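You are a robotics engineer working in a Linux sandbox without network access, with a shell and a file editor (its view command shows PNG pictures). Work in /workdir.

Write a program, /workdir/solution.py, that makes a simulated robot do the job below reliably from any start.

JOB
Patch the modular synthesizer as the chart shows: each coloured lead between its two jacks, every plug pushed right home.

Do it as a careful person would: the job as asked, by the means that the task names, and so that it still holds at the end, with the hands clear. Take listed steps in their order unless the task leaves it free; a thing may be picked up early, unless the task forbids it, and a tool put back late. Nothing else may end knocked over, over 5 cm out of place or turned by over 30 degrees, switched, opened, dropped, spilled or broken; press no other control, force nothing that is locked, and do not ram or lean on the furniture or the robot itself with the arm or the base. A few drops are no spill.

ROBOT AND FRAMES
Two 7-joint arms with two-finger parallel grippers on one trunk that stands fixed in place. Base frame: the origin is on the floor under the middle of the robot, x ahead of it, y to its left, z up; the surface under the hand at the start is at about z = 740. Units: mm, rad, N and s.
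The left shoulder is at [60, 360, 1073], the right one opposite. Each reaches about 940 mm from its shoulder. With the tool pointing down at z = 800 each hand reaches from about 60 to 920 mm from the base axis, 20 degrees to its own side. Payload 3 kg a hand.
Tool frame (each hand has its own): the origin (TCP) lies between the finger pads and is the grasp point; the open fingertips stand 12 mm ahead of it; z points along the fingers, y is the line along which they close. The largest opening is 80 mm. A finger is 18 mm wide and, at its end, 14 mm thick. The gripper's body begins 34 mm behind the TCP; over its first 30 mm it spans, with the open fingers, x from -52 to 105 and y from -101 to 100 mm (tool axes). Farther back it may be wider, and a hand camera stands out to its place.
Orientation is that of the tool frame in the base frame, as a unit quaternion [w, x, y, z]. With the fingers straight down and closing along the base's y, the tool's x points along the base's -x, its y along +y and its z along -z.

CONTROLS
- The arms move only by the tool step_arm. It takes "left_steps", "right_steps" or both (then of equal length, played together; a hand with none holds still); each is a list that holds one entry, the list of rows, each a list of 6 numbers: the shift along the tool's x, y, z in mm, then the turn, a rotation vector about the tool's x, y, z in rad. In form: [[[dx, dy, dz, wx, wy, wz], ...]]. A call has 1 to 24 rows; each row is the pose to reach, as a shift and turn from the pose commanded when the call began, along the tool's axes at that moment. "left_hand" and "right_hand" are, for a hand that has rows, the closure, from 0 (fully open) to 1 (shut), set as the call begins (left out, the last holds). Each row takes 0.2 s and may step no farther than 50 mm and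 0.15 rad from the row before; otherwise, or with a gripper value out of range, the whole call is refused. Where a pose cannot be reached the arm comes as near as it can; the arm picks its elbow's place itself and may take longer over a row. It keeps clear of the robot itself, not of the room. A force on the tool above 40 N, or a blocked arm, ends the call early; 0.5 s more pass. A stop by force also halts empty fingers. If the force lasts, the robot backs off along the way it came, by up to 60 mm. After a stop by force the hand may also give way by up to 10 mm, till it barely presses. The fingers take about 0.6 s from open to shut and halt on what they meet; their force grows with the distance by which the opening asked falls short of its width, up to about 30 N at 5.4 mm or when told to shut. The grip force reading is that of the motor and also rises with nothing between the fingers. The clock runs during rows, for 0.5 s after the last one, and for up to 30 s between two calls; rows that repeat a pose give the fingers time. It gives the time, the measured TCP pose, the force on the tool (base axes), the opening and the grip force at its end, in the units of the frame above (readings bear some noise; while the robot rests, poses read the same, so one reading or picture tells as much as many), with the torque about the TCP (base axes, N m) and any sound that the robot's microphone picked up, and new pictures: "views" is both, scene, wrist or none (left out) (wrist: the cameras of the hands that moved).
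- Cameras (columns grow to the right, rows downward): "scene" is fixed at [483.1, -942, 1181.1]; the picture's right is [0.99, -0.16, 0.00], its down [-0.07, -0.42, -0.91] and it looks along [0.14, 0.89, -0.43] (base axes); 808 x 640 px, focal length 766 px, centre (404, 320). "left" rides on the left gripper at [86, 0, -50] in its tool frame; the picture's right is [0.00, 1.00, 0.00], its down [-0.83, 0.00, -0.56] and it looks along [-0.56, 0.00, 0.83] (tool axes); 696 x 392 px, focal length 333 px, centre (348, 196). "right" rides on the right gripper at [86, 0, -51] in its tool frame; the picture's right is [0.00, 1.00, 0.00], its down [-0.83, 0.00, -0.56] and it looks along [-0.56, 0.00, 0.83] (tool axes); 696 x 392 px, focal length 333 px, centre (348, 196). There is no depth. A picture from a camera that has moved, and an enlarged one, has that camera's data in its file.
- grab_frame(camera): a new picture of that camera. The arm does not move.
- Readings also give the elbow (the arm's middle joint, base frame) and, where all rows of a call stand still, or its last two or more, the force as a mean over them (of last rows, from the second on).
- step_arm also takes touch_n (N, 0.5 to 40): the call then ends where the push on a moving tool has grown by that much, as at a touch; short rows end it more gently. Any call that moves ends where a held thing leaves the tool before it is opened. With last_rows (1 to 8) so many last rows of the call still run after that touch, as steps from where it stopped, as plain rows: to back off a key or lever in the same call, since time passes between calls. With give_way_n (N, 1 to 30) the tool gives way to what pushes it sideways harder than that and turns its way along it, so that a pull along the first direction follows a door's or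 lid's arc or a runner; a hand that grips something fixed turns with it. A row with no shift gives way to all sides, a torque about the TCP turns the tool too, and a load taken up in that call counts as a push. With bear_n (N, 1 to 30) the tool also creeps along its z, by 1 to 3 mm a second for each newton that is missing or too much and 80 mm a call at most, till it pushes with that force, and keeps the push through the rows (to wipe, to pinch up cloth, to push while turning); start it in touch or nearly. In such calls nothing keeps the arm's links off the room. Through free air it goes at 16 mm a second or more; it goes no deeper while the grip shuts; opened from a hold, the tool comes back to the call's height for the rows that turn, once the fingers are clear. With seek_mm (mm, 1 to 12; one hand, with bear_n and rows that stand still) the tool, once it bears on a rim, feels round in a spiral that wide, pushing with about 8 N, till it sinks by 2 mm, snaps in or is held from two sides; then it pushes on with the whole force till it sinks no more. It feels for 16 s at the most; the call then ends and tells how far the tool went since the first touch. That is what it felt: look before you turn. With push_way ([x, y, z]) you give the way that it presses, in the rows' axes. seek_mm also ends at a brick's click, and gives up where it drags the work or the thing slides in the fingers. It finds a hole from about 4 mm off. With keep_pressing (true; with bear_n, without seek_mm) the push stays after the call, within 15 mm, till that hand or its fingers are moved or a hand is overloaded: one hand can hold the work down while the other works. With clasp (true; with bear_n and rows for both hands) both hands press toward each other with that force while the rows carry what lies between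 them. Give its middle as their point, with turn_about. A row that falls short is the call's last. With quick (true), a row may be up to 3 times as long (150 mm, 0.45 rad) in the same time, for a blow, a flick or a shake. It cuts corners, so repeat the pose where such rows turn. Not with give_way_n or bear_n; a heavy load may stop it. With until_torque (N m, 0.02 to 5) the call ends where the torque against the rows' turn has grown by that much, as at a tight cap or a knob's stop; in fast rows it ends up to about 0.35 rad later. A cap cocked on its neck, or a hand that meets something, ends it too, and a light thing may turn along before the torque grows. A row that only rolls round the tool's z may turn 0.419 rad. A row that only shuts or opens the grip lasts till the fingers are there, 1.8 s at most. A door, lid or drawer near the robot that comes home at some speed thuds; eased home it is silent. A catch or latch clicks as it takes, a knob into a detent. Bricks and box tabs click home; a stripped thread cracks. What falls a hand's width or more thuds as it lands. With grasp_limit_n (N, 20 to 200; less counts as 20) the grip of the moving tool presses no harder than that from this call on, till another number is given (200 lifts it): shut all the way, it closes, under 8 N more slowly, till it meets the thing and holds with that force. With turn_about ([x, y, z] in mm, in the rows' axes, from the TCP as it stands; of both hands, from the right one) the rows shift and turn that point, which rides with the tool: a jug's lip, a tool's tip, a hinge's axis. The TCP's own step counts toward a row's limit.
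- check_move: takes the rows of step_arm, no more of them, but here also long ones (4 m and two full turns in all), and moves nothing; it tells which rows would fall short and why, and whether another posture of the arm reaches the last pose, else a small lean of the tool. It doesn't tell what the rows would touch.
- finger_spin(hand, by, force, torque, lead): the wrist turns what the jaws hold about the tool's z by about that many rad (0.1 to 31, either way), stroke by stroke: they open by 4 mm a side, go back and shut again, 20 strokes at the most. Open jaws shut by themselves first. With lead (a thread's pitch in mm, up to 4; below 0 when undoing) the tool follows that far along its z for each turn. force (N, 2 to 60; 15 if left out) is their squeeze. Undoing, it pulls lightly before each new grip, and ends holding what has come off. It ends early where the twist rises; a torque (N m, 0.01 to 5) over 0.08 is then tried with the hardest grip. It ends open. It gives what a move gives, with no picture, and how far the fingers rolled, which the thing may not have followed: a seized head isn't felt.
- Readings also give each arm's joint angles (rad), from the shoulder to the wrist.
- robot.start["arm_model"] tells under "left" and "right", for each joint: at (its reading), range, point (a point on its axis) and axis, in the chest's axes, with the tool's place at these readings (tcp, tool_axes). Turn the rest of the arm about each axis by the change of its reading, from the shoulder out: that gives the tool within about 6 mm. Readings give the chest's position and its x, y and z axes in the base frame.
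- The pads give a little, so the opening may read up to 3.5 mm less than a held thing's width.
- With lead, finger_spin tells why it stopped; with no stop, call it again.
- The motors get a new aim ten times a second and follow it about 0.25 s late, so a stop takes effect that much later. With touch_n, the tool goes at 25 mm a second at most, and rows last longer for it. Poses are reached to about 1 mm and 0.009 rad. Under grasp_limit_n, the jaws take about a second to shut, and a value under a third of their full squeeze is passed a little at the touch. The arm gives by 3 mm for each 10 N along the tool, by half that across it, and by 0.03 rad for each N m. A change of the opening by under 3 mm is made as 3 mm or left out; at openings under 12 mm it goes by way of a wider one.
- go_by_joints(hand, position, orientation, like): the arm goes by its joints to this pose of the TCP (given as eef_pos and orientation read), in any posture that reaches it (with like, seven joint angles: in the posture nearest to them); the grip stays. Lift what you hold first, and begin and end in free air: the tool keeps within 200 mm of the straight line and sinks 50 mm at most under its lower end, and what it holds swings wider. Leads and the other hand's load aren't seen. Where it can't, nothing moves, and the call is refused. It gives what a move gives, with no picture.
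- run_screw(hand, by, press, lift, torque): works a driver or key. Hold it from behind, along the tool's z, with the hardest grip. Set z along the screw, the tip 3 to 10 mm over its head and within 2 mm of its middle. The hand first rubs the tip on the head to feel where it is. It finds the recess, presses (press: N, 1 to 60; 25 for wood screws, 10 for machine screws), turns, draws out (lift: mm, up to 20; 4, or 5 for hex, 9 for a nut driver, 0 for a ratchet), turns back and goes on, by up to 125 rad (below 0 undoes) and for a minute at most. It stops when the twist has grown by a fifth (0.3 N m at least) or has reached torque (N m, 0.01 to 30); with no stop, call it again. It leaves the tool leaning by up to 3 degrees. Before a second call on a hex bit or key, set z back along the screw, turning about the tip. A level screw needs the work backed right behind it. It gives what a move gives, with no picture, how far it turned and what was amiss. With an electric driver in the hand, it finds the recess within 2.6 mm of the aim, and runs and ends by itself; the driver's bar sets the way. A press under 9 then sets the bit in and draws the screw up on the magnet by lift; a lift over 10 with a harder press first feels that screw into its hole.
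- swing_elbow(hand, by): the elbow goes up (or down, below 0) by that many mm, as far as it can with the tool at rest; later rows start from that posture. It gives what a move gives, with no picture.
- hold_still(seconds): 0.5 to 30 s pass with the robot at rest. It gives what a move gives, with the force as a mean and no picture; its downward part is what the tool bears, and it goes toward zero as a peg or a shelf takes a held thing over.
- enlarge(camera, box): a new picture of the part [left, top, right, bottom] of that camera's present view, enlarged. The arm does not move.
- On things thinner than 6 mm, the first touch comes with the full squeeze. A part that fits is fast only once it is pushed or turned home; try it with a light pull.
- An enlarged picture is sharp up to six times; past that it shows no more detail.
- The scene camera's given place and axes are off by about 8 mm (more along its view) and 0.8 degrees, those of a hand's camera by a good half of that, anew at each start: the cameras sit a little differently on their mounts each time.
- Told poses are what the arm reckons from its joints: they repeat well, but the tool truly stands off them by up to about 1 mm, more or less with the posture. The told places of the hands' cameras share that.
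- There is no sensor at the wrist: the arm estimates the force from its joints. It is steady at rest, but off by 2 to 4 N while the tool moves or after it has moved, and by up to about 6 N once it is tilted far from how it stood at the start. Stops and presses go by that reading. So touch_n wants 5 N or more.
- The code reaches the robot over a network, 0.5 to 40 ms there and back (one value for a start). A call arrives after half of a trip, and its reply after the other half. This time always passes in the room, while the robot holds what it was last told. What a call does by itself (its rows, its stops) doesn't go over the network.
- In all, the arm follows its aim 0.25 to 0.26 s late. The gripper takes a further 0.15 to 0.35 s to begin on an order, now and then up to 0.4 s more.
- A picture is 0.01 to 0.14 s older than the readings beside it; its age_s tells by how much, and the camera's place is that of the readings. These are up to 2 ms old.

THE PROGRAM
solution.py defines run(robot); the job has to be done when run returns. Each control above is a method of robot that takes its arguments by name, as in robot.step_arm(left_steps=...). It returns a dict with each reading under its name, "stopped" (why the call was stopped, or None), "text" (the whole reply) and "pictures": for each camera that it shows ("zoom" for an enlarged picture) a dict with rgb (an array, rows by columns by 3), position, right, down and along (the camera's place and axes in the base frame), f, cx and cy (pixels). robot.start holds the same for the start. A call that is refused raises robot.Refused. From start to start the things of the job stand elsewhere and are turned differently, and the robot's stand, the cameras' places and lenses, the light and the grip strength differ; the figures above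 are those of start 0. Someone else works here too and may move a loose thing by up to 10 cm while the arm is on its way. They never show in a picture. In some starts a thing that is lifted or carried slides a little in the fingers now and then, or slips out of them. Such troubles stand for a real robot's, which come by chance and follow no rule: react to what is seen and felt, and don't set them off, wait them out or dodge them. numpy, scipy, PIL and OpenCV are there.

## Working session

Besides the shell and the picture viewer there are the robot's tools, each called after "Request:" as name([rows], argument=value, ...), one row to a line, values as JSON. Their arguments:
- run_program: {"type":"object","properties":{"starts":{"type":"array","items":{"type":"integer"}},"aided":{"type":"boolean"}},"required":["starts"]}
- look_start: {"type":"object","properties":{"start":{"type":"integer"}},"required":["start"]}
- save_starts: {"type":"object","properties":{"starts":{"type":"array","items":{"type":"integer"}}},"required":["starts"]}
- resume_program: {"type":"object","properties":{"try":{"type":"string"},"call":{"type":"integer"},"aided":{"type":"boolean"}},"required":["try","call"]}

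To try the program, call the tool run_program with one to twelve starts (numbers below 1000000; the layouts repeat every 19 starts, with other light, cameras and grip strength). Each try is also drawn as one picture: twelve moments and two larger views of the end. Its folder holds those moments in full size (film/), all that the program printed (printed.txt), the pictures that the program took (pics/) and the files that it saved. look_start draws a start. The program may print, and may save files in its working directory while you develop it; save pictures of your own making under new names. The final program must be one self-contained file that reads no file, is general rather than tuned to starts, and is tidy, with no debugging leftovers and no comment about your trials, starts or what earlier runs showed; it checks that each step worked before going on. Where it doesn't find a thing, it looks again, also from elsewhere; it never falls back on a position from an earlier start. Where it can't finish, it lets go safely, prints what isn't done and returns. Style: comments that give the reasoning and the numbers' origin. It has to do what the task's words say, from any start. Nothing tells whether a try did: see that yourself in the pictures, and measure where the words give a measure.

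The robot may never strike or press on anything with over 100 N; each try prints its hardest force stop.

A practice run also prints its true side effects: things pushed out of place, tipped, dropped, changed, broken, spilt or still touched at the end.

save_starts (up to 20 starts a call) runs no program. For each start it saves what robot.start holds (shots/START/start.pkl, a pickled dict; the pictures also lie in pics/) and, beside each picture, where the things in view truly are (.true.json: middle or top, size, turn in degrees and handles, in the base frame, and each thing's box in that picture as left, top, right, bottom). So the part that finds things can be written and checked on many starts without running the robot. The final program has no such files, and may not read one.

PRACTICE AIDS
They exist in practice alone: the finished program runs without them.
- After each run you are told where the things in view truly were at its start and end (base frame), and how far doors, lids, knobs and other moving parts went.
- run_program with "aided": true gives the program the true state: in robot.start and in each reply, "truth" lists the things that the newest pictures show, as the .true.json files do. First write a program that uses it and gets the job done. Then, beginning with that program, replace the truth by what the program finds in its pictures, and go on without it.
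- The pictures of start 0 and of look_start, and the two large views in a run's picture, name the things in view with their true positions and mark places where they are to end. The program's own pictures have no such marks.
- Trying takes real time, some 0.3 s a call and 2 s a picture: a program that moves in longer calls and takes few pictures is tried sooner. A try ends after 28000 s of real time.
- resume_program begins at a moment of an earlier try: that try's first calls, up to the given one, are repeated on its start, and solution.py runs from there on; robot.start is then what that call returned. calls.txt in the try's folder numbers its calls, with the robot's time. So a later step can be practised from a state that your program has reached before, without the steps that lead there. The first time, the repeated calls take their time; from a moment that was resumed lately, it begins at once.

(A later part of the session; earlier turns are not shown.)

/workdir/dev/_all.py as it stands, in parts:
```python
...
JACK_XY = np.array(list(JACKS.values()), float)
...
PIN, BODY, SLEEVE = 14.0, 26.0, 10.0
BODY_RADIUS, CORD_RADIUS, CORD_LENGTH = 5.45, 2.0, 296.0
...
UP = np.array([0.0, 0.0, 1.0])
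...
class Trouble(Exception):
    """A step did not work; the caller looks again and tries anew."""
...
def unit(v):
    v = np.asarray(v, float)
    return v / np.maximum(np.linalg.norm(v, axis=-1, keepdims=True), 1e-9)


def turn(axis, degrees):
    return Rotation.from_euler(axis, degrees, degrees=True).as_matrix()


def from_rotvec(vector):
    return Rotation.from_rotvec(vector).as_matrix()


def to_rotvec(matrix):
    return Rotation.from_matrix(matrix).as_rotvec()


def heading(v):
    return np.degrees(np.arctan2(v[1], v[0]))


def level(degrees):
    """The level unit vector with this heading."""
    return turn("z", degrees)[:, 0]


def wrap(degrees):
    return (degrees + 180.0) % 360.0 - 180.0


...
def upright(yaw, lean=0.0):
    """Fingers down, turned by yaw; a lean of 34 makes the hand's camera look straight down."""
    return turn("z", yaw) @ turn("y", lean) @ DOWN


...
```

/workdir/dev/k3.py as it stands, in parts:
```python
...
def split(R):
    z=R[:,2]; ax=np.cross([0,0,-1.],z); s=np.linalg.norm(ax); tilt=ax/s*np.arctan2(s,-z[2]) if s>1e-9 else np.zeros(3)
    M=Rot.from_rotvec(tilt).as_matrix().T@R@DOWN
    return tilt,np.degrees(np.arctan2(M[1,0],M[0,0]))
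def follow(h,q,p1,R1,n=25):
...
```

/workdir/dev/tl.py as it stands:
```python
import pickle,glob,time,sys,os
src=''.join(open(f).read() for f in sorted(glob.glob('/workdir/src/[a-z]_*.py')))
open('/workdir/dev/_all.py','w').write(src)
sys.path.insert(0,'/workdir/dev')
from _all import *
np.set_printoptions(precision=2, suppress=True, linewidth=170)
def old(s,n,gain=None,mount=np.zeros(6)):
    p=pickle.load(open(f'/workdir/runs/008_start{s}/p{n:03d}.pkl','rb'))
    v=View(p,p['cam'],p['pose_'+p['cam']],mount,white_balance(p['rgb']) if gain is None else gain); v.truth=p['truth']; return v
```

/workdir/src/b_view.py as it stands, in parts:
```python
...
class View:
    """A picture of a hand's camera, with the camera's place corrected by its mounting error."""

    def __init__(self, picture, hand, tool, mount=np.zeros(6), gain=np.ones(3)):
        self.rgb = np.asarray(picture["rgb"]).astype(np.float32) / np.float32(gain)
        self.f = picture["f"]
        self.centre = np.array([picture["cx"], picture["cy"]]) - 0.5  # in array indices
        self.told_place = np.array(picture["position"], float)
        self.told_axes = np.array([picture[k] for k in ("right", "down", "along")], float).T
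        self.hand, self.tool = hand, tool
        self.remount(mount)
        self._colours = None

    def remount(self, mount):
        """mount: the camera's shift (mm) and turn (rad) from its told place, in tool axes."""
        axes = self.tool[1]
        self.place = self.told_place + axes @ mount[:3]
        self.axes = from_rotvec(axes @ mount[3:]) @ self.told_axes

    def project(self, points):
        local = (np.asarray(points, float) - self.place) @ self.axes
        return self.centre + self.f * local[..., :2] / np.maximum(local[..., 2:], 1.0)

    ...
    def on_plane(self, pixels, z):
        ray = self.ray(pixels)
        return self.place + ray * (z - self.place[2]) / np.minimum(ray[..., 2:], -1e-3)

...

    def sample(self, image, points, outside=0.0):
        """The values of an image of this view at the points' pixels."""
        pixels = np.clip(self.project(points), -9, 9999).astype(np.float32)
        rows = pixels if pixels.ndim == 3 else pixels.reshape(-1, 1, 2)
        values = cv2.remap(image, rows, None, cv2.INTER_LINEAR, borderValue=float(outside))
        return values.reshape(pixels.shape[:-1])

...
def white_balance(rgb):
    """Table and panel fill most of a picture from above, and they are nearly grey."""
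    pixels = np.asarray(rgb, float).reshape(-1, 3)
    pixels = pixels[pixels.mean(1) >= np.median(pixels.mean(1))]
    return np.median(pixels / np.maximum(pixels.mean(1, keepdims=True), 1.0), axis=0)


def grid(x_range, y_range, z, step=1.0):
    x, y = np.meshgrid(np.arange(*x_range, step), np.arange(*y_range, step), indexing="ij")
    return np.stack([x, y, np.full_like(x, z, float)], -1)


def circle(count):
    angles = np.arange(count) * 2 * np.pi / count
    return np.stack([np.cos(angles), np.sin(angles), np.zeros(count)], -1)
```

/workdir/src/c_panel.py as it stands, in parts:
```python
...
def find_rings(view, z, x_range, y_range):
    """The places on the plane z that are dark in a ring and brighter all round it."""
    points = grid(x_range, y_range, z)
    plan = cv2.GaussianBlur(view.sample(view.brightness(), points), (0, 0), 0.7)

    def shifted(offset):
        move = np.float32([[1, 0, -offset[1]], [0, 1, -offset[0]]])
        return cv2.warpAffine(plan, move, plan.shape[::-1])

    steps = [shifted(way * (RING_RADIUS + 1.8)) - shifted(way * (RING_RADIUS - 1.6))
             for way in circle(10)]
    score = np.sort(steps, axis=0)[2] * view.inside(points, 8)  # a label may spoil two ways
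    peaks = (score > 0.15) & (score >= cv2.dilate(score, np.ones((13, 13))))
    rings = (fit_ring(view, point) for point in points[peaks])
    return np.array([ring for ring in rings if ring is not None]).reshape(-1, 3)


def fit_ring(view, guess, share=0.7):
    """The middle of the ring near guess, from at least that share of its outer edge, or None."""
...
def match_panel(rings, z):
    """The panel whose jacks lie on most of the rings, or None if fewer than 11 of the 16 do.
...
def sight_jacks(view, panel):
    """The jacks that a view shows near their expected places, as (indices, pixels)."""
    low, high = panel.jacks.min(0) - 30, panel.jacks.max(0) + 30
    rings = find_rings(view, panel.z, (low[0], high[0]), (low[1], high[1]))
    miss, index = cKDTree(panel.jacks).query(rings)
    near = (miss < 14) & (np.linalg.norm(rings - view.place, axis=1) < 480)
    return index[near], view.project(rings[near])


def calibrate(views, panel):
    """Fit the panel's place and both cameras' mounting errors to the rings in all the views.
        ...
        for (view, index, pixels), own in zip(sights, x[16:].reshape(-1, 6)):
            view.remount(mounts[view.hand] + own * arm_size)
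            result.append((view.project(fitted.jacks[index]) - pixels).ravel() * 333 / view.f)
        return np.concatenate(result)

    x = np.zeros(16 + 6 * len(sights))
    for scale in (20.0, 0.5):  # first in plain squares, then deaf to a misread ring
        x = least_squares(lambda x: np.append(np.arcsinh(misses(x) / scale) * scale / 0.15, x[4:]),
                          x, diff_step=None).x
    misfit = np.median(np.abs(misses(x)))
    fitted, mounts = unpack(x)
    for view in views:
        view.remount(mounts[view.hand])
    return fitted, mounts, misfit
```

View /workdir/dev/m0.png

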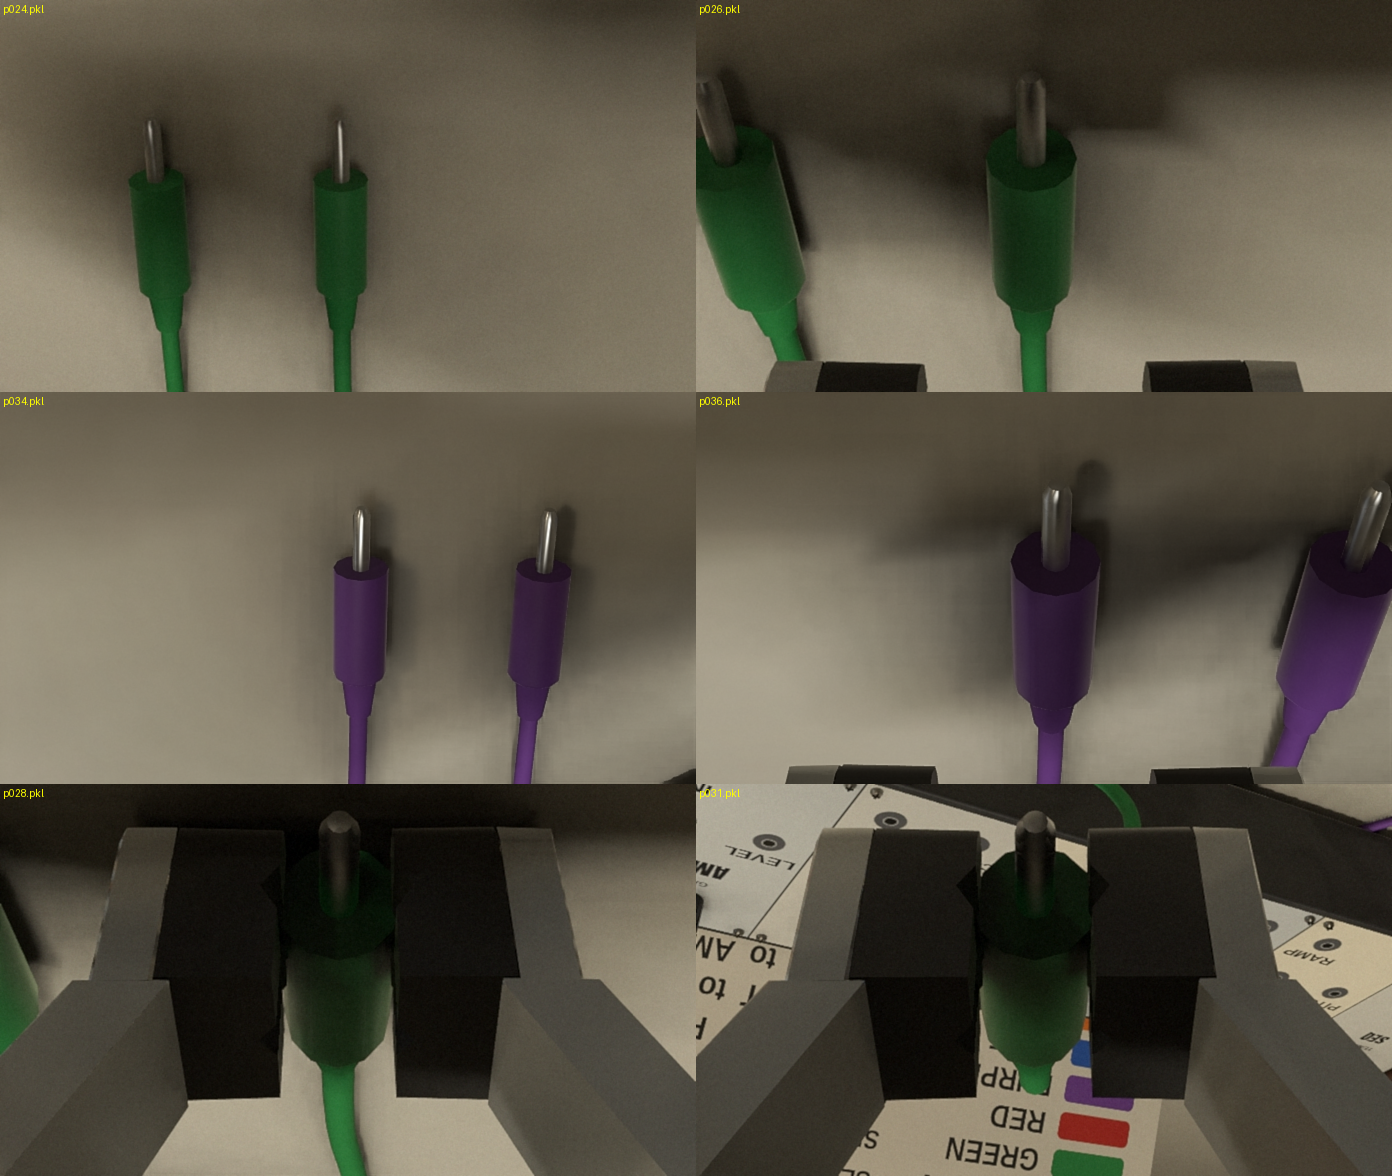

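```bash
cd /workdir/src; python3 - <<'E'
s=open('c_panel.py').read()
s=s.replace('''    peaks = (score > 0.15) & (score >= cv2.dilate(score, np.ones((13, 13))))
    rings = (fit_ring(view, point) for point in points[peaks])
    return np.array([ring for ring in rings if ring is not None]).reshape(-1, 3)
''','''    return points[(score > 0.07) & (score >= cv2.dilate(score, np.ones((13, 13))))]
''')
s=s.replace('''    rings = find_rings(view, panel.z, (low[0], high[0]), (low[1], high[1]))
    miss, index = cKDTree(panel.jacks).query(rings)
    near = (miss < 14) & (np.linalg.norm(rings - view.place, axis=1) < 480)
    return index[near], view.project(rings[near])
''','''    rings = find_rings(view, panel.z, (low[0], high[0]), (low[1], high[1]))
    misses, indices = cKDTree(panel.jacks).query(rings)
    fits = [(i, fit_ring(view, ring)) for ring, miss, i in zip(rings, misses, indices) if miss < 14]
    fits = [(i, view.project(ring)) for i, ring in fits if ring is not None]
    return [i for i, _ in fits], np.array([pixel for _, pixel in fits])
''')
s=s.replace('''                          x, diff_step=None).x''','''                          x).x''')
open('c_panel.py','w').write(s)
s=open('b_view.py').read()
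s=s.replace('''    def __init__(self, picture, hand, tool, mount=np.zeros(6), gain=np.ones(3)):''','''    def __init__(self, picture, hand, tool, mount, gain, solids=()):''')
s=s.replace('''        self.hand, self.tool = hand, tool
''','''        self.hand, self.tool, self.solids = hand, tool, solids
''')
s=s.replace('''    def sample(self''','''    def shows(self, points):
        """Which points are in the picture and not behind one of the solids (the hands)."""
        shown = self.inside(points, 3)
        for place, axes, low, high in self.solids:
            eye = (self.place - place) @ axes
            way = (points - place) @ axes - eye
            way = np.where(np.abs(way) < 1e-6, 1e-6, way)
            near, far = np.sort([(low - eye) / way, (high - eye) / way], axis=0)
            shown &= np.maximum(near.max(-1), 0.1) > np.minimum(far.min(-1), 1.0)
        return shown

    def sample(self''')
open('b_view.py','w').write(s)
E
cat > d_chart.py <<'E'


# ---------------------------------------------------------------------------- the chart

def find_dots(views):
    """The round coloured spots in views from one place, as (leftward, upward) slopes of their
    rays and their colours."""
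    ahead = views[0].axes[:, 2]
    left = unit(np.cross(UP, ahead))
    frame = np.stack([left, np.cross(ahead, left), ahead], 1)
    dots, colours = [], []
    for view in views:
        mask = np.uint8(view.mask())
        depth = cv2.GaussianBlur(cv2.distanceTransform(mask, cv2.DIST_L2, 5), (0, 0), 1.0)
        peaks = (depth > 2.8) & (depth < 20) & (depth >= cv2.dilate(depth, np.ones((9, 9))))
        for row, column in np.argwhere(peaks):
            rays = view.ray([column, row] + circle(24)[:, :2] * (2 * depth[row, column] + 2))
            if view.sample(view.mask(), view.place + 100 * rays, 1).mean() > 0.45:
                continue  # a bar or a patch, not a dot with a thin line at it
            ray = view.ray([column, row]) @ frame
            dot = ray[:2] / ray[2]
            if all(np.linalg.norm(dot - other) > 0.008 for other in dots):
                core = np.s_[row - 2:row + 3, column - 2:column + 3]
                dots.append(dot)
                colours.append(max(HUES, key=lambda colour: view.mask(colour)[core].sum()))
    return np.array(dots), colours


def read_chart(views):
    """The chart's diagram is a drawing of the panel with a coloured dot on each jack in use.

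    Three neighbouring dots taken for three neighbouring jacks give a trial map from the picture to
    the panel, which is then grown into a homography. Returns {colour: (jack, jack)}, or None.
    """
    dots, colours = find_dots(views)
    if len(dots) < 6:
        return None
    jack_tree = cKDTree(JACK_XY)
    jack_triples = JACK_XY[[(i, *pair) for i, near in enumerate(jack_tree.query(JACK_XY, 7)[1])
                            for pair in itertools.permutations(near[1:], 2)]]
    dots_h = np.column_stack([dots, np.ones(len(dots))])
    trials = []
    for i, near in enumerate(cKDTree(dots).query(dots, 4)[1]):
        for pair in itertools.combinations(near[1:], 2):
            maps = np.linalg.pinv(dots_h[[i, *pair]]) @ jack_triples
            # The pattern is the same upside down: up has to be the back row and left the left.
            maps = maps[(maps[:, 1, 0] > 500 / 3) & (maps[:, 0, 1] > 500 / 3)
                        & (np.linalg.det(maps[:, :2]) < 0)]
            placed = dots_h @ maps
            trials += zip((jack_tree.query(placed)[0] < 10).sum(1), placed)
    best = {}
    for _, placed in sorted(trials, key=lambda trial: -trial[0])[:60]:
        for tolerance in (10, 12, 10, 8, 4):
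            misses, jacks = jack_tree.query(placed)
            near = misses < tolerance
            homography = None
            if near.sum() >= 6:
                homography = cv2.findHomography(dots[near], JACK_XY[jacks[near]])[0]
            if homography is None:
                break
            placed = cv2.perspectiveTransform(dots[None], homography)[0]
        else:
            found = {int(jacks[i]): colours[i] for i in np.flatnonzero(near)}
            best = max(best, found, key=len)
    chart = {colour: tuple(jack for jack in sorted(best) if best[jack] == colour)
             for colour in HUES if colour in best.values()}
    return chart if len(best) >= 6 and all(len(pair) == 2 for pair in chart.values()) else None
E
cat > e_plug.py <<'E'


# ---------------------------------------------------------------------------- plugs

class Plug:
    """A plug's pose: the middle of its body's front face and the way its pin points."""

    def __init__(self, front, way, match=1.0):
        self.front, self.way, self.match = np.array(front, float), unit(way), match

    @property
    def tip(self):
        return self.front + PIN * self.way

    def seen_from(self, tool):
        return Plug((self.front - tool[0]) @ tool[1], self.way @ tool[1], self.match)

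    def carried_by(self, tool):
        return Plug(tool[0] + tool[1] @ self.front, tool[1] @ self.way, self.match)


def outline(eye, plug):
    """Points on a plug's coloured outline as seen from eye, and their outward normals.

    The pin is bare metal and hardly shows against table or panel, so it is left out.
    """
    sight = unit(plug.front - BODY / 2 * plug.way - eye)
    side = unit(np.cross(plug.way, sight))
    ahead = unit(plug.way - (plug.way @ sight) * sight)
    rim = np.cross(plug.way, side)
    rim *= np.sign(rim @ ahead + 1e-9)
    slant = abs(plug.way @ sight)
    rings = [(back, BODY_RADIUS) for back in np.arange(1.5, BODY - 1, 1.5)]
    hidden = 1.5 + 4.0 * slant / np.sqrt(1.001 - slant ** 2)  # of the sleeve, by the body's edge
    rings += [(BODY + back, 3.7 - 0.13 * back) for back in np.arange(hidden, SLEEVE - 0.9, 1.5)]
    points = [plug.front - back * plug.way + sign * radius * side
              for back, radius in rings for sign in (-1, 1)]
    normals = [sign * side for _ in rings for sign in (-1, 1)]
    for share in (0.1, 0.3, 0.45, 0.55, 0.65, 0.75, 0.82):
        rest = np.sqrt(1 - share ** 2)
        for sign in (-1, 1):
            spoke = BODY_RADIUS * (sign * share * side + rest * rim)
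            normal = unit(sign * share * slant * side + rest * ahead)
            if share > 0.4 or plug.way @ sight > 0:  # else the pin is in front of the rim
                points.append(plug.front + spoke)
                normals.append(normal)
            if share > 0.7:  # the shoulder, beside the sleeve
                points.append(plug.front - BODY * plug.way - spoke)
                normals.append(-normal)
    return np.array(points), np.array(normals)


def find_edges(view, colour, points, normals, reach):
    """How far along each normal (mm) the colour ends, nearest to the point; NaN if it doesn't."""
    pixel = np.linalg.norm(points[0] - view.place) / view.f
    step = pixel / 2
    offsets = np.arange(-np.ceil(reach / step) - 8, np.ceil(reach / step) + 9) * step
    lines = points[:, None] + normals[:, None] * offsets[:, None]
    inside = cv2.blur(view.sample(view.mask(colour), lines), (5, 1))
    ends = (inside[:, :-1] >= 0.5) & (inside[:, 1:] < 0.5) & (np.abs(offsets[1:]) <= reach + pixel)
    end = np.where(ends, np.abs(offsets[1:]), np.inf).argmin(1)
    # The mask's border moves with blur and shade; the steepest change beside it does not.
    channels = [view.sample(np.ascontiguousarray(view.rgb[..., k]), lines) for k in range(3)]
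    change = cv2.GaussianBlur(np.linalg.norm(np.diff(channels, axis=2), axis=0), (7, 1), 1.5)
    beside = np.abs(np.arange(change.shape[1]) - end[:, None]) <= 3
    weight = np.where(beside, change, 0) ** 4 + beside * 1e-9
    found = weight @ (offsets[1:] - step / 2) / weight.sum(1)
    return np.where(ends.any(1), found, np.nan)


def fit_plug(views, colour, guess, doubts, reach=4.0):
    """Fit a plug to its outline in the views, starting from guess.

    doubts(plug) gives what else is known about it, as errors in standard deviations. The result's
    match is the share of the outline in sight that lies on an edge of the colour.
    """
    across = np.linalg.svd(guess.way[None])[2][1:]

    def posed(x):
        return Plug(guess.front + x[:3], guess.way + x[3:5] / 20 @ across)

    x, match = np.zeros(5), 0.0
    for reach in (reach, reach, reach / 2, reach / 2, 1.0, 0.7):
        plug, edges, in_sight = posed(x), [], 0
        for view in views:
            points, normals = outline(view.place, plug)
            shown = view.shows(points + normals)
            in_sight += shown.sum()
            offsets = find_edges(view, colour, points, normals, reach)
            used = shown & np.isfinite(offsets)
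            arms = points[used] - plug.front
            edges.append((arms, normals[used], offsets[used]))
        arms, normals, offsets = (np.concatenate(part) for part in zip(*edges))
        if len(offsets) < 8:
            return Plug(guess.front, guess.way, 0.0)

        def misses(x):
            moved = posed(x)
            swing = np.cross(plug.way, moved.way)
            shifts = moved.front - plug.front + np.cross(swing, arms)
            return (shifts * normals).sum(1) - offsets

        scale = max(reach / 3, 0.2)
        x = least_squares(lambda x: np.append(np.arctan(misses(x) / scale) * scale / 0.3,
                                              doubts(posed(x))), x).x
        match = (np.abs(misses(x)) < 0.6).sum() / max(in_sight, 1)
    return Plug(posed(x).front, posed(x).way, match)


def lying_at(z):
    """What is known of a plug that lies on a top at z: it may have one end on a cord."""
    return lambda plug: [(plug.front[2] - z - BODY_RADIUS) / 1.5, plug.way[2] / 0.06]


def find_plugs(view, colour, z):
    """The plugs of this colour that lie on a top at z, the best match first."""
    corners = view.on_plane([[0, 0], [695, 0], [0, 391], [695, 391]], z)
    low, high = np.clip([corners.min(0), corners.max(0)], [200, -620, z], [1000, 620, z])
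    if min(high[:2] - low[:2]) < 30:
        return []
    points = grid((low[0], high[0]), (low[1], high[1]), z + BODY_RADIUS)
    mask = view.mask(colour)
    thick = cv2.blur(view.sample(mask, points), (7, 7))
    count, labels = cv2.connectedComponents(np.uint8(thick > 0.85))
    plugs = []
    for label in range(1, count):
        blob = points[labels == label]
        if not 8 < len(blob) < 900:
            continue
        shifts = grid((-9, 10), (-9, 10), 0, 1.5).reshape(-1, 1, 3)
        best = (0.0, None)
        for angle in range(0, 360, 8):
            plug = Plug(blob.mean(0) + BODY / 2 * level(angle), level(angle))
            edge, normals = outline(view.place, plug)
            cord = plug.front - np.arange(BODY, BODY + SLEEVE + 6, 2.0)[:, None] * plug.way
            step = (view.sample(mask, edge - 1.8 * normals + shifts)
                    * (1 - view.sample(mask, edge + 1.8 * normals + shifts))).mean(1)
            scores = step * (0.4 + 0.6 * view.sample(mask, cord + shifts).mean(1))
            if scores.max() > best[0]:
                best = (scores.max(), Plug(plug.front + shifts[scores.argmax(), 0], plug.way))
        if best[0] > 0.55:
            plug = fit_plug([view], colour, best[1], lying_at(z), 2.0)
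            plugs.append(Plug(plug.front, plug.way, best[0]))
    return sorted(plugs, key=lambda plug: -plug.match)
E
cat > f_hands.py <<'E'


# ---------------------------------------------------------------------------- the arms

HANDS = ("left", "right")
OTHER = {"left": "right", "right": "left"}
SIDE = {"left": 1.0, "right": -1.0}


def hand_boxes(opening):
    """The gripper as boxes (low, high) in tool axes: fingers, their cranks, body, box, camera."""
    gap = opening / 2
    boxes = [((-9, gap, -12), (9, gap + 14, 12)), ((-11, gap + 4, -36), (11, gap + 28, -8))]
    boxes += [((low[0], -high[1], low[2]), (high[0], -low[1], high[2])) for low, high in boxes]
    boxes += [((-24, -101, -46), (24, 101, -34)), ((-33, -103, -110), (33, 103, -46)),
              ((-52, -22, -110), (-30, 22, -48)), ((68, -17, -70), (106, 17, -34))]
    return np.array(boxes, float)


class Arms:
    """The robot's controls in terms of poses in the base frame."""

    def __init__(self, robot):
        self.robot, self.state = robot, dict(robot.start)
        self.mount = {hand: np.zeros(6) for hand in HANDS}
        self.gain = {hand: np.ones(3) for hand in HANDS}
        self.lens = {hand: self.view(hand, robot.start["pictures"][hand]) for hand in HANDS}
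        self.shoulder = {hand: np.add(robot.start["chest position"],
                                      robot.start["arm_model"][hand]["point"][0]) for hand in HANDS}

    def call(self, control, **arguments):
        reply = getattr(self.robot, control)(**arguments)
        self.state.update(reply)
        return reply

    def pose(self, hand):
        w, x, y, z = self.state[hand + "_orientation"]
        place = np.array(self.state[hand + "_eef_pos"], float)
        return place, Rotation.from_quat([x, y, z, w]).as_matrix()

    def force(self, hand):
        return np.array(self.state[hand + "_wrist_force"], float)

    def opening(self, hand):
        return self.state[hand + "_opening"]

    def view(self, hand, picture):
        solids = [(*self.pose(other), low - 1, high + 1) for other in HANDS
                  for low, high in hand_boxes(self.opening(other))[:7 if other == hand else 8]]
        return View(picture, hand, self.pose(hand), self.mount[hand], self.gain[hand], solids)

    def look(self, hand, at=None, width=None):
        """A picture of the hand's camera; with at, an enlarged one about width mm wide there."""
        if at is None:
            return self.view(hand, self.call("grab_frame", camera=hand)["pictures"][hand])
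        lens = self.lens[hand]
        lens.remount(self.mount[hand])
        place, axes = self.pose(hand)
        point = lens.tool[0] + lens.tool[1] @ ((at - place) @ axes)
        depth = max((point - lens.place) @ lens.axes[:, 2], 1.0)
        return self.enlarge(hand, lens.project(point), width * lens.f / depth)

    def enlarge(self, hand, pixel, width):
        size = np.array(self.lens[hand].rgb.shape[1::-1])
        half = size * np.clip(width / size[0], 1 / 6, 0.95) / 2
        middle = np.clip(pixel, half, size - half)
        box = [int(round(side)) for side in (*(middle - half), *(middle + half))]
        return self.view(hand, self.call("enlarge", camera=hand, box=box)["pictures"]["zoom"])

    def attitude(self, hand, place, axes):
        """An orientation as a tilt from straight down and a twist that the last joint can follow.

        That joint turns 164 degrees either way from where the camera points 45 degrees outward of
        the shoulder, so the twist is counted from there. Also returns how far off that it is.
        """
        sine = np.cross(-UP, axes[:, 2])
        tilt = unit(sine) * np.arctan2(np.linalg.norm(sine), -axes[2, 2])
        twist = heading(-(from_rotvec(tilt).T @ axes)[:, 0])
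        middle = heading(place - 207 * axes[:, 2] - self.shoulder[hand]) - 45 * SIDE[hand]
        return tilt, middle + wrap(twist - middle), abs(wrap(twist - middle))

    def spare_reach(self, hand, place, axes):
        """How many mm the pose lies inside the hand's reach; below 0 if it can't be taken.

        From the arm's model: the wrist is 207 mm behind the TCP and 88 mm off the tool's axis, and
        the elbow lets it be 215 to 719 mm from the shoulder.
        """
        to_flange = place - 207 * axes[:, 2] - self.shoulder[hand]
        outward = unit(to_flange - (to_flange @ axes[:, 2]) * axes[:, 2])
        span = np.linalg.norm(to_flange - 88 * outward)
        return min(712 - span, span - 250, 3 * (156 - self.attitude(hand, place, axes)[2]))

    def move(self, goals, speed=200.0, opening=None, **options):
        """Take hands along straight lines to goals, {hand: (place, axes)}; axes None keeps them.

        Returns whether the move was ended by the touch that the options asked for.
        """
        paths, rows = {}, 1.0
        for hand, (place, axes) in goals.items():
            start, start_axes = self.pose(hand)
            tilt, twist, _ = self.attitude(hand, start, start_axes)
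            end = self.attitude(hand, place, start_axes if axes is None else axes)
            shift, swing, spin = place - start, end[0] - tilt, end[1] - twist
            if axes is None or abs(wrap(spin)) < 8:
                spin = wrap(spin)
            paths[hand] = (start, shift, tilt, swing, twist, spin)
            rows = max(rows, np.linalg.norm(shift) / (0.2 * speed),
                       np.hypot(np.linalg.norm(swing), np.radians(spin)) / 0.125)
        calls = int(np.ceil(rows / 21))
        count = int(np.ceil(rows / calls))
        # Easing in and out keeps a hanging lead from swinging, and the last picture sharp.
        shares = np.cumsum([0.3, 0.7] + [1.0] * (count - 2) + [0.7, 0.3] if count > 1 else [1.0])
        for part in range(calls):
            steps = {}
            for hand, (start, shift, tilt, swing, twist, spin) in paths.items():
                place, axes = self.pose(hand)
                steps[hand] = [
                    [*(start + s * shift - place) @ axes,
                     *to_rotvec(axes.T @ from_rotvec(tilt + s * swing) @ upright(twist + s * spin))]
                    for s in (part + shares / shares[-1]) / calls]
            if self.step(steps, opening, **options):
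                return True
        for hand, (place, _) in goals.items():
            if np.linalg.norm(self.pose(hand)[0] - place) > 15:
                raise Trouble(f"the {hand} hand fell short of its goal")
        return False

    def step(self, steps, opening=None, **options):
        for hand, rows in steps.items():
            options[hand + "_steps"] = [np.array(rows, float).tolist()]
            if opening is not None:
                options[hand + "_hand"] = float(1 - opening / 80)
        stopped = self.call("step_arm", **options)["stopped"]
        if stopped and "as much as was asked" not in stopped:
            raise Trouble(stopped)
        return bool(stopped)

    def go(self, hand, place, axes=None, **options):
        return self.move({hand: (np.array(place, float), axes)}, **options)

    def grip(self, hand, opening):
        self.step({hand: [np.zeros(6)] * 2}, opening)
        return self.opening(hand)
E
cat > ../dev/dbg.py <<'E'


# ============================================================================ development only
import pickle, time, traceback
np.set_printoptions(precision=1, suppress=True, linewidth=200)
_count = itertools.count()
_view, _call = Arms.view, Arms.call
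def log(*a): print(*a, flush=True)
def _dbg_view(self, hand, picture):
    v = _view(self, hand, picture)
    v.n = next(_count)
    p = dict(picture); p["rgb"] = cv2.imencode(".png", np.asarray(p["rgb"]), [cv2.IMWRITE_PNG_COMPRESSION, 1])[1]
    who = [f.name for f in traceback.extract_stack()[:-1] if f.name not in ("look", "enlarge", "<listcomp>")][-1]
    pickle.dump(dict(picture=p, hand=hand, tool=v.tool, mount=self.mount[hand], gain=self.gain[hand], solids=v.solids,
                     truth=self.state.get("truth"), who=who, call=getattr(self, "calls", 0)), open(f"v{v.n:03d}.pkl", "wb"))
    log(f"    v{v.n:03d} {hand} {who} f={v.f:.0f}")
    return v
def _dbg_call(self, control, **kw):
    self.calls = getattr(self, "calls", 0) + 1
    r = _call(self, control, **kw)
    if control not in ("grab_frame", "enlarge"):
        who = [f.name for f in traceback.extract_stack()[:-1] if f.name not in ("go", "move", "step", "grip")][-1]
        opts = {k: (round(v, 2) if isinstance(v, float) else v) for k, v in kw.items() if not k.endswith("_steps") and k != "push_way"}
        heard = [l for l in r["text"].split("\n") if l.startswith("heard")]
        for h in HANDS:
            if h + "_steps" in kw or kw.get("hand") == h:
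                log(f"    c{self.calls} t={r['time_s']} {who} {h[0].upper()} p={np.array(r[h+'_eef_pos'])} F={np.array(r[h+'_wrist_force'])} op={r[h+'_opening']}"
                    f" q={np.array(r[h+'_joint angles'])} {opts or ''} {heard or ''} {(r['stopped'] or '')[:90]}")
    return r
Arms.view, Arms.call = _dbg_view, _dbg_call
E
cat > ../dev/x1.py <<'E'
def run(robot):
    A=Arms(robot); T0=time.time()
    def both(p,yaw,lean,roll=0,**kw):
        A.move({h:(np.array(p,float)*[1,-SIDE[h],1],turn('z',-SIDE[h]*yaw)@turn('x',-SIDE[h]*roll)@upright(0,lean)) for h in HANDS},**kw)
    both([690,-200,1030],0,34,opening=0)
    V=[A.look(h) for h in HANDS]
    for v in V: A.gain[v.hand]=white_balance(v.rgb)
    P=match_panel(np.vstack([find_rings(v,792,(450,950),(-450,450)) for v in V]),792)
    log('PANEL',P and (P.origin,P.yaw))
    both([640,-300,1050],0,34)
    for h in HANDS:
        A.look(h)
        for c in (232,464):
            for r in (110,260): A.enlarge(h,(c,r),348)
    def rel(p,yaw,lean,roll=0):
        A.move({h:(P.origin+P.axes@(np.array(p,float)*[1,-SIDE[h],1]),P.axes@turn('z',-SIDE[h]*yaw)@turn('x',-SIDE[h]*roll)@upright(0,lean)) for h in HANDS})
        return [A.look(h) for h in HANDS]
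    rel([-130,-160,390],5,-22)
    for h in HANDS:
        for c in (170,348,526): A.enlarge(h,(c,225),278)
    C=[]
    C+=rel([-40,-160,110],0,-10)
    C+=rel([90,-160,150],0,50)
    C+=rel([10,-150,120],85,10)
    C+=rel([10,-170,150],170,25)
    C+=rel([20,-190,120],170,-10)
    P,M,mis=calibrate(C,P)
    log('PANEL',P.origin,P.yaw,mis,M,time.time()-T0)
E
cat > ../dev/build.sh <<'E'
#!/bin/bash
# build.sh [extra files]: solution.py = src + extras
cd /workdir; cat src/[a-z]_*.py > solution.py
for f in "$@"; do cat dev/$f.py >> solution.py; done
python3 -m py_compile solution.py && wc -l solution.py
E
chmod +x ../dev/build.sh; ../dev/build.sh dbg x1
cat >> ../dev/tl.py <<'E'
def load(run,n):
    d=pickle.load(open(f'/workdir/runs/{run}/v{n:03d}.pkl','rb')); p=d['picture']; p['rgb']=cv2.imdecode(p['rgb'],1)
    v=View(p,d['hand'],d['tool'],d['mount'],d['gain'],d['solids']); v.truth=d['truth']; v.who=d['who']; v.raw=p['rgb']; v.n=n; v.call=d['call']; return v
def show(ims,cols=2,scale=1.0,out='/workdir/dev/m0.png'):
    L=[]
    for im in ims:
        if isinstance(im,View):
            t=f'{getattr(im,"n","")} {getattr(im,"who","")} {im.hand}'; im=np.clip(getattr(im,'draw',im.rgb),0,255).astype(np.uint8).copy()
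            im=cv2.resize(im,None,fx=scale,fy=scale,interpolation=cv2.INTER_AREA); cv2.putText(im,t,(4,14),0,.45,(255,255,0),1,cv2.LINE_AA)
        else: im=cv2.resize(np.clip(im,0,255).astype(np.uint8),None,fx=scale,fy=scale,interpolation=cv2.INTER_AREA)
        L.append(im)
    h=max(i.shape[0] for i in L); w=max(i.shape[1] for i in L); M=np.zeros((h*(-(-len(L)//cols)),w*cols,3),np.uint8)
    for k,i in enumerate(L): M[k//cols*h:k//cols*h+i.shape[0],k%cols*w:k%cols*w+i.shape[1]]=i
    cv2.imwrite(out,M[...,::-1])
def mark(v,pts,col=(255,255,255),r=1):
    if not hasattr(v,'draw'): v.draw=np.clip(v.rgb,0,255).astype(np.uint8).copy()
    for u in v.project(np.array(pts).reshape(-1,3)):
        if np.abs(u).max()<5000: cv2.circle(v.draw,(int(round(u[0])),int(round(u[1]))),r,col,-1 if r<3 else 1)
def markplug(v,p):
    pts,nr=outline(v.place,p); s=v.shows(pts+nr); mark(v,pts[s]); mark(v,pts[~s],(255,0,255)); mark(v,[p.tip],(0,255,255),2)
E
cat > ../dev/t2.py <<'E'
from tl import *
cal=pickle.load(open('cal008.pkl','rb'))
ims=[]
for s in (0,6,7,11,12,18):
    M=cal[s][2]
    for n,cols in ((4,('yellow','purple','blue')),(5,('red','orange','green'))):
        v=old(s,n); v.remount(M[v.hand]); t=time.time()
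        for c in cols:
            out=[]
            for p in find_plugs(v,c,740):
                T=[t for t in v.truth if t['name']==c+' plug']
                e=min(((p.front-11*p.way-t['centre'],wrap(heading(p.way)-t['yaw']-90)) for t in T),key=lambda e:np.linalg.norm(e[0]))
                out.append(f'{p.match:.2f} {e[0].round(1)} {e[1]:.0f}'); markplug(v,p)
            print(s,c,out)
        ims.append(v)
    print(time.time()-t)
show(ims[:8],2)
E
cd ../dev; python3 t2.py
```

```text
708 solution.py
0 yellow ['0.96 [-0.5 -1.1 -0.5] -1', '0.96 [-0.2 -0.7 -0.4] 0']
0 purple ['0.98 [-0.6 -1.5 -0.5] 0', '0.95 [-0.8 -1.5 -0.5] 0']
0 blue ['0.98 [-0.7 -1.1 -0.4] -1', '0.97 [ 0.1 -1.4 -0.3] -0']Traceback (most recent call last):
  File "/workdir/dev/t2.py", line 12, in <module>
    e=min(((p.front-11*p.way-t['centre'],wrap(heading(p.way)-t['yaw']-90)) for t in T),key=lambda e:np.linalg.norm(e[0]))
ValueError: min() iterable argument is empty
```

Request:
run_program(starts=[0,1,2,3,4,5,6,7,8,9,10,11], aided=true)

```text
start 0: the program crashed; ended at 14 s after 27 calls; force stops 0; side effects: none; picture: runs/009_start0/film.png
truly, at the start (base frame, mm): blue patch lead middle [555.0, 276.0, 743.0]; blue plug middle [475.0, 323.0, 746.0], turned 56.0 degrees; blue plug middle [453.0, 292.0, 746.0], turned 56.0 degrees; yellow patch lead middle [615.0, 226.0, 743.0]; yellow plug middle [517.0, 248.0, 746.0], turned 88.0 degrees; yellow plug middle [516.0, 210.0, 746.0], turned 88.0 degrees; purple patch lead middle [606.0, 121.0, 743.0]; purple plug middle [515.0, 163.0, 746.0], turned 76.0 degrees; purple plug middle [506.0, 126.0, 746.0], turned 76.0 degrees; green patch lead middle [605.0, -245.0, 743.0]; green plug middle [536.0, -174.0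, 746.0], turned 81.0 degrees; green plug middle [530.0, -212.0, 746.0], turned 81.0 degrees; orange patch lead middle [600.0, -383.0, 743.0]; orange plug middle [510.0, -340.0, 746.0], turned 75.0 degrees; orange plug middle [500.0, -376.0, 746.0], turned 75.0 degrees; red patch lead middle [693.0, -442.0, 743.0]
truly, at the end (base frame, mm): blue patch lead middle [555.0, 276.0, 743.0]; blue plug middle [475.0, 323.0, 746.0], turned 56.0 degrees; blue plug middle [453.0, 292.0, 746.0], turned 56.0 degrees; yellow patch lead middle [615.0, 226.0, 743.0]; yellow plug middle [517.0, 248.0, 746.0], turned 88.0 degrees; yellow plug middle [516.0, 210.0, 746.0], turned 88.0 degrees; purple patch lead middle [606.0, 121.0, 743.0]; purple plug middle [515.0, 163.0, 746.0], turned 76.0 degrees; purple plug middle [506.0, 126.0, 746.0], turned 76.0 degrees; green patch lead middle [605.0, -245.0, 743.0]; green plug middle [536.0, -174.0, 746.0], turned 81.0 degrees; green plug middle [530.0, -212.0, 746.0], turned 81.0 degrees; orange patch lead middle [600.0, -383.0, 743.0]; orange plug middle [510.0, -340.0, 746.0], turned 75.0 degrees; orange plug middle [500.0, -376.0, 746.0], turned 75.0 degrees; red patch lead middle [693.0, -442.0, 743.0]
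hand': 1.0, 'right_hand': 1.0}  
    c1 t=2.0 both R p=[ 689.5 -200.  1030.4] F=[-0.1  0.3 -0.6] op=0.0 q=[0.2 0.9 0.1 0.8 0.1 2.  0.3] {'left_hand': 1.0, 'right_hand': 1.0}  
    v002 left run f=333
    v003 right run f=333
PANEL (array([608.7,   0. , 792. ]), 1.5)
    c4 t=5.4 both L p=[ 639.6  299.9 1049.7] F=[ 2.3 -0.1  0.3] op=0.0 q=[0.  0.5 0.1 1.3 0.  1.9 0.1]   
    c4 t=5.4 both R p=[ 640.1 -300.6 1049.5] F=[ 2.5  0.9 -1.6] op=0.0 q=[0.1 0.5 0.  1.3 0.  1.9 0.1]   
    v004 left run f=333
    v005 left run f=667
    v006 left run f=667
    v007 left run f=667
    v008 left run f=667
    v009 right run f=333
    v010 right run f=667
    v011 right run f=667
    v012 right run f=667
    v013 right run f=667
    c15 t=8.6 rel L p=[ 475.5  156.2 1182.4] F=[ 1.4 -1.1  0.6] op=0.0 q=[ 0.2 -0.5  0.3  2.4 -0.   0.9  0.4]   
    c15 t=8.6 rel R p=[ 483.7 -161.7 1182.3] F=[ 0.8 -0.3  0.2] op=0.0 q=[ 0.2 -0.5  0.2  2.4 -0.   0.9  0.3]   
    v014 left rel f=333
    v015 right rel f=333
    v016 left run f=835
    v017 left run f=835
    v018 left run f=835
    v019 right run f=835
    v020 right run f=835
    v021 right run f=835
    c24 t=11.7 rel L p=[565.8 159.5 901.9] F=[ 0.2 -0.2  0.3] op=0.0 q=[ 0.1  0.2  0.3  2.3 -0.3  0.4  0.6]   
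    c24 t=11.7 rel R p=[ 573. -160.  901.] F=[ 0.3 -0.3 -0.9] op=0.0 q=[ 0.1  0.2  0.2  2.3 -0.2  0.4  0.5]   
    v022 left rel f=333
    v023 right rel f=333
    c27 t=14.4 rel L p=[676.9 163.2 936.7] F=[ 0.3 -0.4  1.6] op=0.0 q=[ 0.1  1.1  0.3  0.6 -0.   2.1  0.4]   
    c27 t=14.4 rel R p=[ 681.8 -158.7  936.9] F=[ 1.6  1.8 -1.7] op=0.0 q=[ 0.2  1.2  0.2  0.5 -0.   2.2  0.3]   
Traceback (most recent call last):
  File "solution.py", line 703, in run
    C+=rel([90,-160,150],0,50)
       ~~~^^^^^^^^^^^^^^^^^^^^
  File "solution.py", line 696, in rel
    A.move({h:(P.origin+P.axes@(np.array(p,float)*[1,-SIDE[h],1]),P.axes@turn('z',-SIDE[h]*yaw)@turn('x',-SIDE[h]*roll)@upright(0,lean)) for h in HANDS})
    ~~~~~~^^^^^^^^^^^^^^^^^^^^^^^^^^^^^^^^^^^^^^^^^^^^^^^^^^^^^^^^^^^^^^^^^^^^^^^^^^^^^^^^^^^^^^^^^^^^^^^^^^^^^^^^^^^^^^^^^^^^^^^^^^^^^^^^^^^^^^^^^^^^^^^
  File "solution.py", line 632, in move
    raise Trouble(f"the {hand} hand fell short of its goal")
<run_path>.Trouble: the left hand fell short of its goal

start 1: the program crashed; ended at 15 s after 27 calls; force stops 0; side effects: none; picture: runs/009_start1/film.png
truly, at the start (base frame, mm): blue patch lead middle [611.0, 434.0, 743.0]; blue plug middle [524.0, 484.0, 746.0], turned 71.0 degrees; blue plug middle [511.0, 448.0, 746.0], turned 71.0 degrees; yellow patch lead middle [519.0, 409.0, 745.0]; yellow plug middle [420.0, 386.0, 746.0], turned 120.0 degrees; yellow plug middle [439.0, 353.0, 746.0], turned 120.0 degrees; purple patch lead middle [773.0, 281.0, 743.0]; purple plug middle [693.0, 332.0, 746.0], turned 58.0 degrees; purple plug middle [673.0, 300.0, 746.0], turned 58.0 degrees; green patch lead middle [525.0, -234.0, 743.0]; green plug middle [451.0, -167.0, 746.0],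 turned 59.0 degrees; green plug middle [432.0, -199.0, 746.0], turned 59.0 degrees; orange patch lead middle [759.0, -291.0, 743.0]; orange plug middle [662.0, -267.0, 746.0], turned 87.0 degrees; orange plug middle [660.0, -305.0, 746.0], turned 87.0 degrees; red patch lead middle [727.0, -409.0, 743.0]
truly, at the end (base frame, mm): blue patch lead middle [611.0, 434.0, 743.0]; blue plug middle [524.0, 484.0, 746.0], turned 71.0 degrees; blue plug middle [511.0, 448.0, 746.0], turned 71.0 degrees; yellow patch lead middle [519.0, 409.0, 745.0]; yellow plug middle [420.0, 386.0, 746.0], turned 120.0 degrees; yellow plug middle [439.0, 353.0, 746.0], turned 120.0 degrees; purple patch lead middle [773.0, 281.0, 743.0]; purple plug middle [693.0, 332.0, 746.0], turned 58.0 degrees; purple plug middle [673.0, 300.0, 746.0], turned 58.0 degrees; green patch lead middle [525.0, -234.0, 743.0]; green plug middle [451.0, -167.0, 746.0], turned 59.0 degrees; green plug middle [432.0, -199.0, 746.0], turned 59.0 degrees; orange patch lead middle [759.0, -291.0, 743.0]; orange plug middle [662.0, -267.0, 746.0], turned 87.0 degrees; orange plug middle [660.0, -305.0, 746.0], turned 87.0 degrees; red patch lead middle [727.0, -409.0, 743.0]
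{'left_hand': 1.0, 'right_hand': 1.0}  
    c1 t=2.1 both R p=[ 690.  -200.8 1030.1] F=[-0.6  2.5  0.7] op=0.0 q=[0.2 0.9 0.1 0.8 0.1 2.1 0.2] {'left_hand': 1.0, 'right_hand': 1.0}  
    v002 left run f=333
    v003 right run f=333
PANEL (array([590.6,  33.3, 792. ]), 6.0)
    c4 t=5.2 both L p=[ 640.   300.7 1050.1] F=[ 0.2  1.  -0.3] op=0.0 q=[0.  0.5 0.1 1.3 0.  1.9 0.1]   
    c4 t=5.2 both R p=[ 639.1 -300.  1049.8] F=[-2.7  1.3 -0.7] op=0.0 q=[0.1 0.5 0.  1.3 0.  1.9 0.1]   
    v004 left run f=333
    v005 left run f=667
    v006 left run f=667
    v007 left run f=667
    v008 left run f=667
    v009 right run f=333
    v010 right run f=667
    v011 right run f=667
    v012 right run f=667
    v013 right run f=667
    c15 t=8.2 rel L p=[ 445.8  179.3 1182. ] F=[-0.3 -0.9  0.3] op=0.0 q=[ 0.2 -0.6  0.3  2.5 -0.   0.9  0.4]   
    c15 t=8.2 rel R p=[ 478.9 -138.1 1181.4] F=[ 1.3 -2.6  1.3] op=0.0 q=[ 0.2 -0.5  0.3  2.4  0.   0.9  0.3]   
    v014 left rel f=333
    v015 right rel f=333
    v016 left run f=835
    v017 left run f=835
    v018 left run f=835
    v019 right run f=835
    v020 right run f=835
    v021 right run f=835
    c24 t=11.9 rel L p=[533.2 188.4 903. ] F=[-0.9 -1.1  1.4] op=0.0 q=[ 0.   0.1  0.3  2.5 -0.3  0.4  0.7]   
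    c24 t=11.9 rel R p=[ 566.4 -129.6  903.5] F=[-0.7 -0.2 -0.1] op=0.0 q=[ 0.2  0.2  0.3  2.3 -0.3  0.5  0.5]   
    v022 left rel f=333
    v023 right rel f=333
    c27 t=15.3 rel L p=[648.7 199.7 936.5] F=[0.3 1.1 0.2] op=0.0 q=[0.  0.9 0.3 1.1 0.  1.9 0.4]   
    c27 t=15.3 rel R p=[ 672.1 -118.2  933.4] F=[-1.  -1.5 -0.7] op=0.0 q=[ 0.2  1.2  0.3  0.6 -0.1  2.1  0.3]   
Traceback (most recent call last):
  File "solution.py", line 703, in run
    C+=rel([90,-160,150],0,50)
       ~~~^^^^^^^^^^^^^^^^^^^^
  File "solution.py", line 696, in rel
    A.move({h:(P.origin+P.axes@(np.array(p,float)*[1,-SIDE[h],1]),P.axes@turn('z',-SIDE[h]*yaw)@turn('x',-SIDE[h]*roll)@upright(0,lean)) for h in HANDS})
    ~~~~~~^^^^^^^^^^^^^^^^^^^^^^^^^^^^^^^^^^^^^^^^^^^^^^^^^^^^^^^^^^^^^^^^^^^^^^^^^^^^^^^^^^^^^^^^^^^^^^^^^^^^^^^^^^^^^^^^^^^^^^^^^^^^^^^^^^^^^^^^^^^^^^^
  File "solution.py", line 632, in move
    raise Trouble(f"the {hand} hand fell short of its goal")
<run_path>.Trouble: the left hand fell short of its goal

start 2: the program crashed; ended at 13 s after 27 calls; force stops 0; side effects: none; picture: runs/009_start2/film.png
truly, at the start (base frame, mm): blue patch lead middle [572.0, 361.0, 743.0]; blue plug middle [506.0, 436.0, 746.0], turned 52.0 degrees; blue plug middle [482.0, 406.0, 746.0], turned 52.0 degrees; yellow patch lead middle [686.0, 349.0, 743.0]; yellow plug middle [595.0, 390.0, 746.0], turned 77.0 degrees; yellow plug middle [586.0, 352.0, 746.0], turned 77.0 degrees; purple patch lead middle [643.0, 119.0, 743.0]; purple plug middle [563.0, 180.0, 746.0], turned 63.0 degrees; purple plug middle [546.0, 146.0, 746.0], turned 63.0 degrees; green patch lead middle [591.0, -169.0, 743.0]; green plug middle [491.0, -170.0, 746.0], turned 101.0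 degrees; green plug middle [498.0, -207.0, 746.0], turned 101.0 degrees; orange patch lead middle [595.0, -280.0, 743.0]; orange plug middle [500.0, -311.0, 746.0], turned 119.0 degrees; orange plug middle [518.0, -344.0, 746.0], turned 119.0 degrees; red patch lead middle [752.0, -446.0, 743.0]
truly, at the end (base frame, mm): blue patch lead middle [572.0, 361.0, 743.0]; yellow patch lead middle [686.0, 349.0, 743.0]; purple patch lead middle [643.0, 119.0, 743.0]; green patch lead middle [591.0, -169.0, 743.0]; green plug middle [491.0, -170.0, 746.0], turned 101.0 degrees; green plug middle [498.0, -207.0, 746.0], turned 101.0 degrees; orange patch lead middle [595.0, -280.0, 743.0]; orange plug middle [500.0, -311.0, 746.0], turned 119.0 degrees; orange plug middle [518.0, -344.0, 746.0], turned 119.0 degrees; red patch lead middle [752.0, -446.0, 743.0]; red plug middle [655.0, -422.0, 746.0], turned 87.0 degrees; red plug middle [653.0, -460.0, 746.0], turned 87.0 degrees; sequencer tempo knob middle [778.0, 163.0, 799.0], turned to 135.0 degrees (shut 0.0, open 270.0); amplifier gain knob middle [772.0, -177.0, 799.0], turned to 135.0 degrees (shut 0.0, open 270.0); oscillator tune knob middle [777.0, 95.0, 799.0], turned to 135.0 degrees (shut 0.0, open 270.0); filter peak knob middle [773.0, -109.0, 799.0], turned to 135.0 degrees (shut 0.0, open 270.0)
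truly, parts that move: sequencer tempo knob turns from 0 (shut) to 270 (open) degrees: 135 at the start, 135 to 135 on the way, 135 at the end; amplifier gain knob turns from 0 (shut) to 270 (open) degrees: 135 at the start, 135 to 135 on the way, 135 at the end; oscillator tune knob turns from 0 (shut) to 270 (open) degrees: 135 at the start, 135 to 135 on the way, 135 at the end; filter peak knob turns from 0 (shut) to 270 (open) degrees: 135 at the start, 135 to 135 on the way, 135 at the end
and': 1.0, 'right_hand': 1.0}  
    c1 t=2.0 both R p=[ 689.7 -200.3 1030. ] F=[ 0.3  0.7 -1.7] op=0.0 q=[0.2 0.9 0.  0.8 0.1 2.  0.2] {'left_hand': 1.0, 'right_hand': 1.0}  
    v002 left run f=333
    v003 right run f=333
PANEL (array([679.4,  -7. , 792. ]), -1.5)
    c4 t=5.1 both L p=[ 639.6  300.9 1049. ] F=[-0.3 -0.6 -0.3] op=0.0 q=[0.  0.5 0.1 1.3 0.  1.9 0.1]   
    c4 t=5.1 both R p=[ 639.9 -299.7 1049.8] F=[ 0.7  0.9 -2. ] op=0.0 q=[0.1 0.5 0.  1.3 0.  1.9 0.1]   
    v004 left run f=333
    v005 left run f=667
    v006 left run f=667
    v007 left run f=667
    v008 left run f=667
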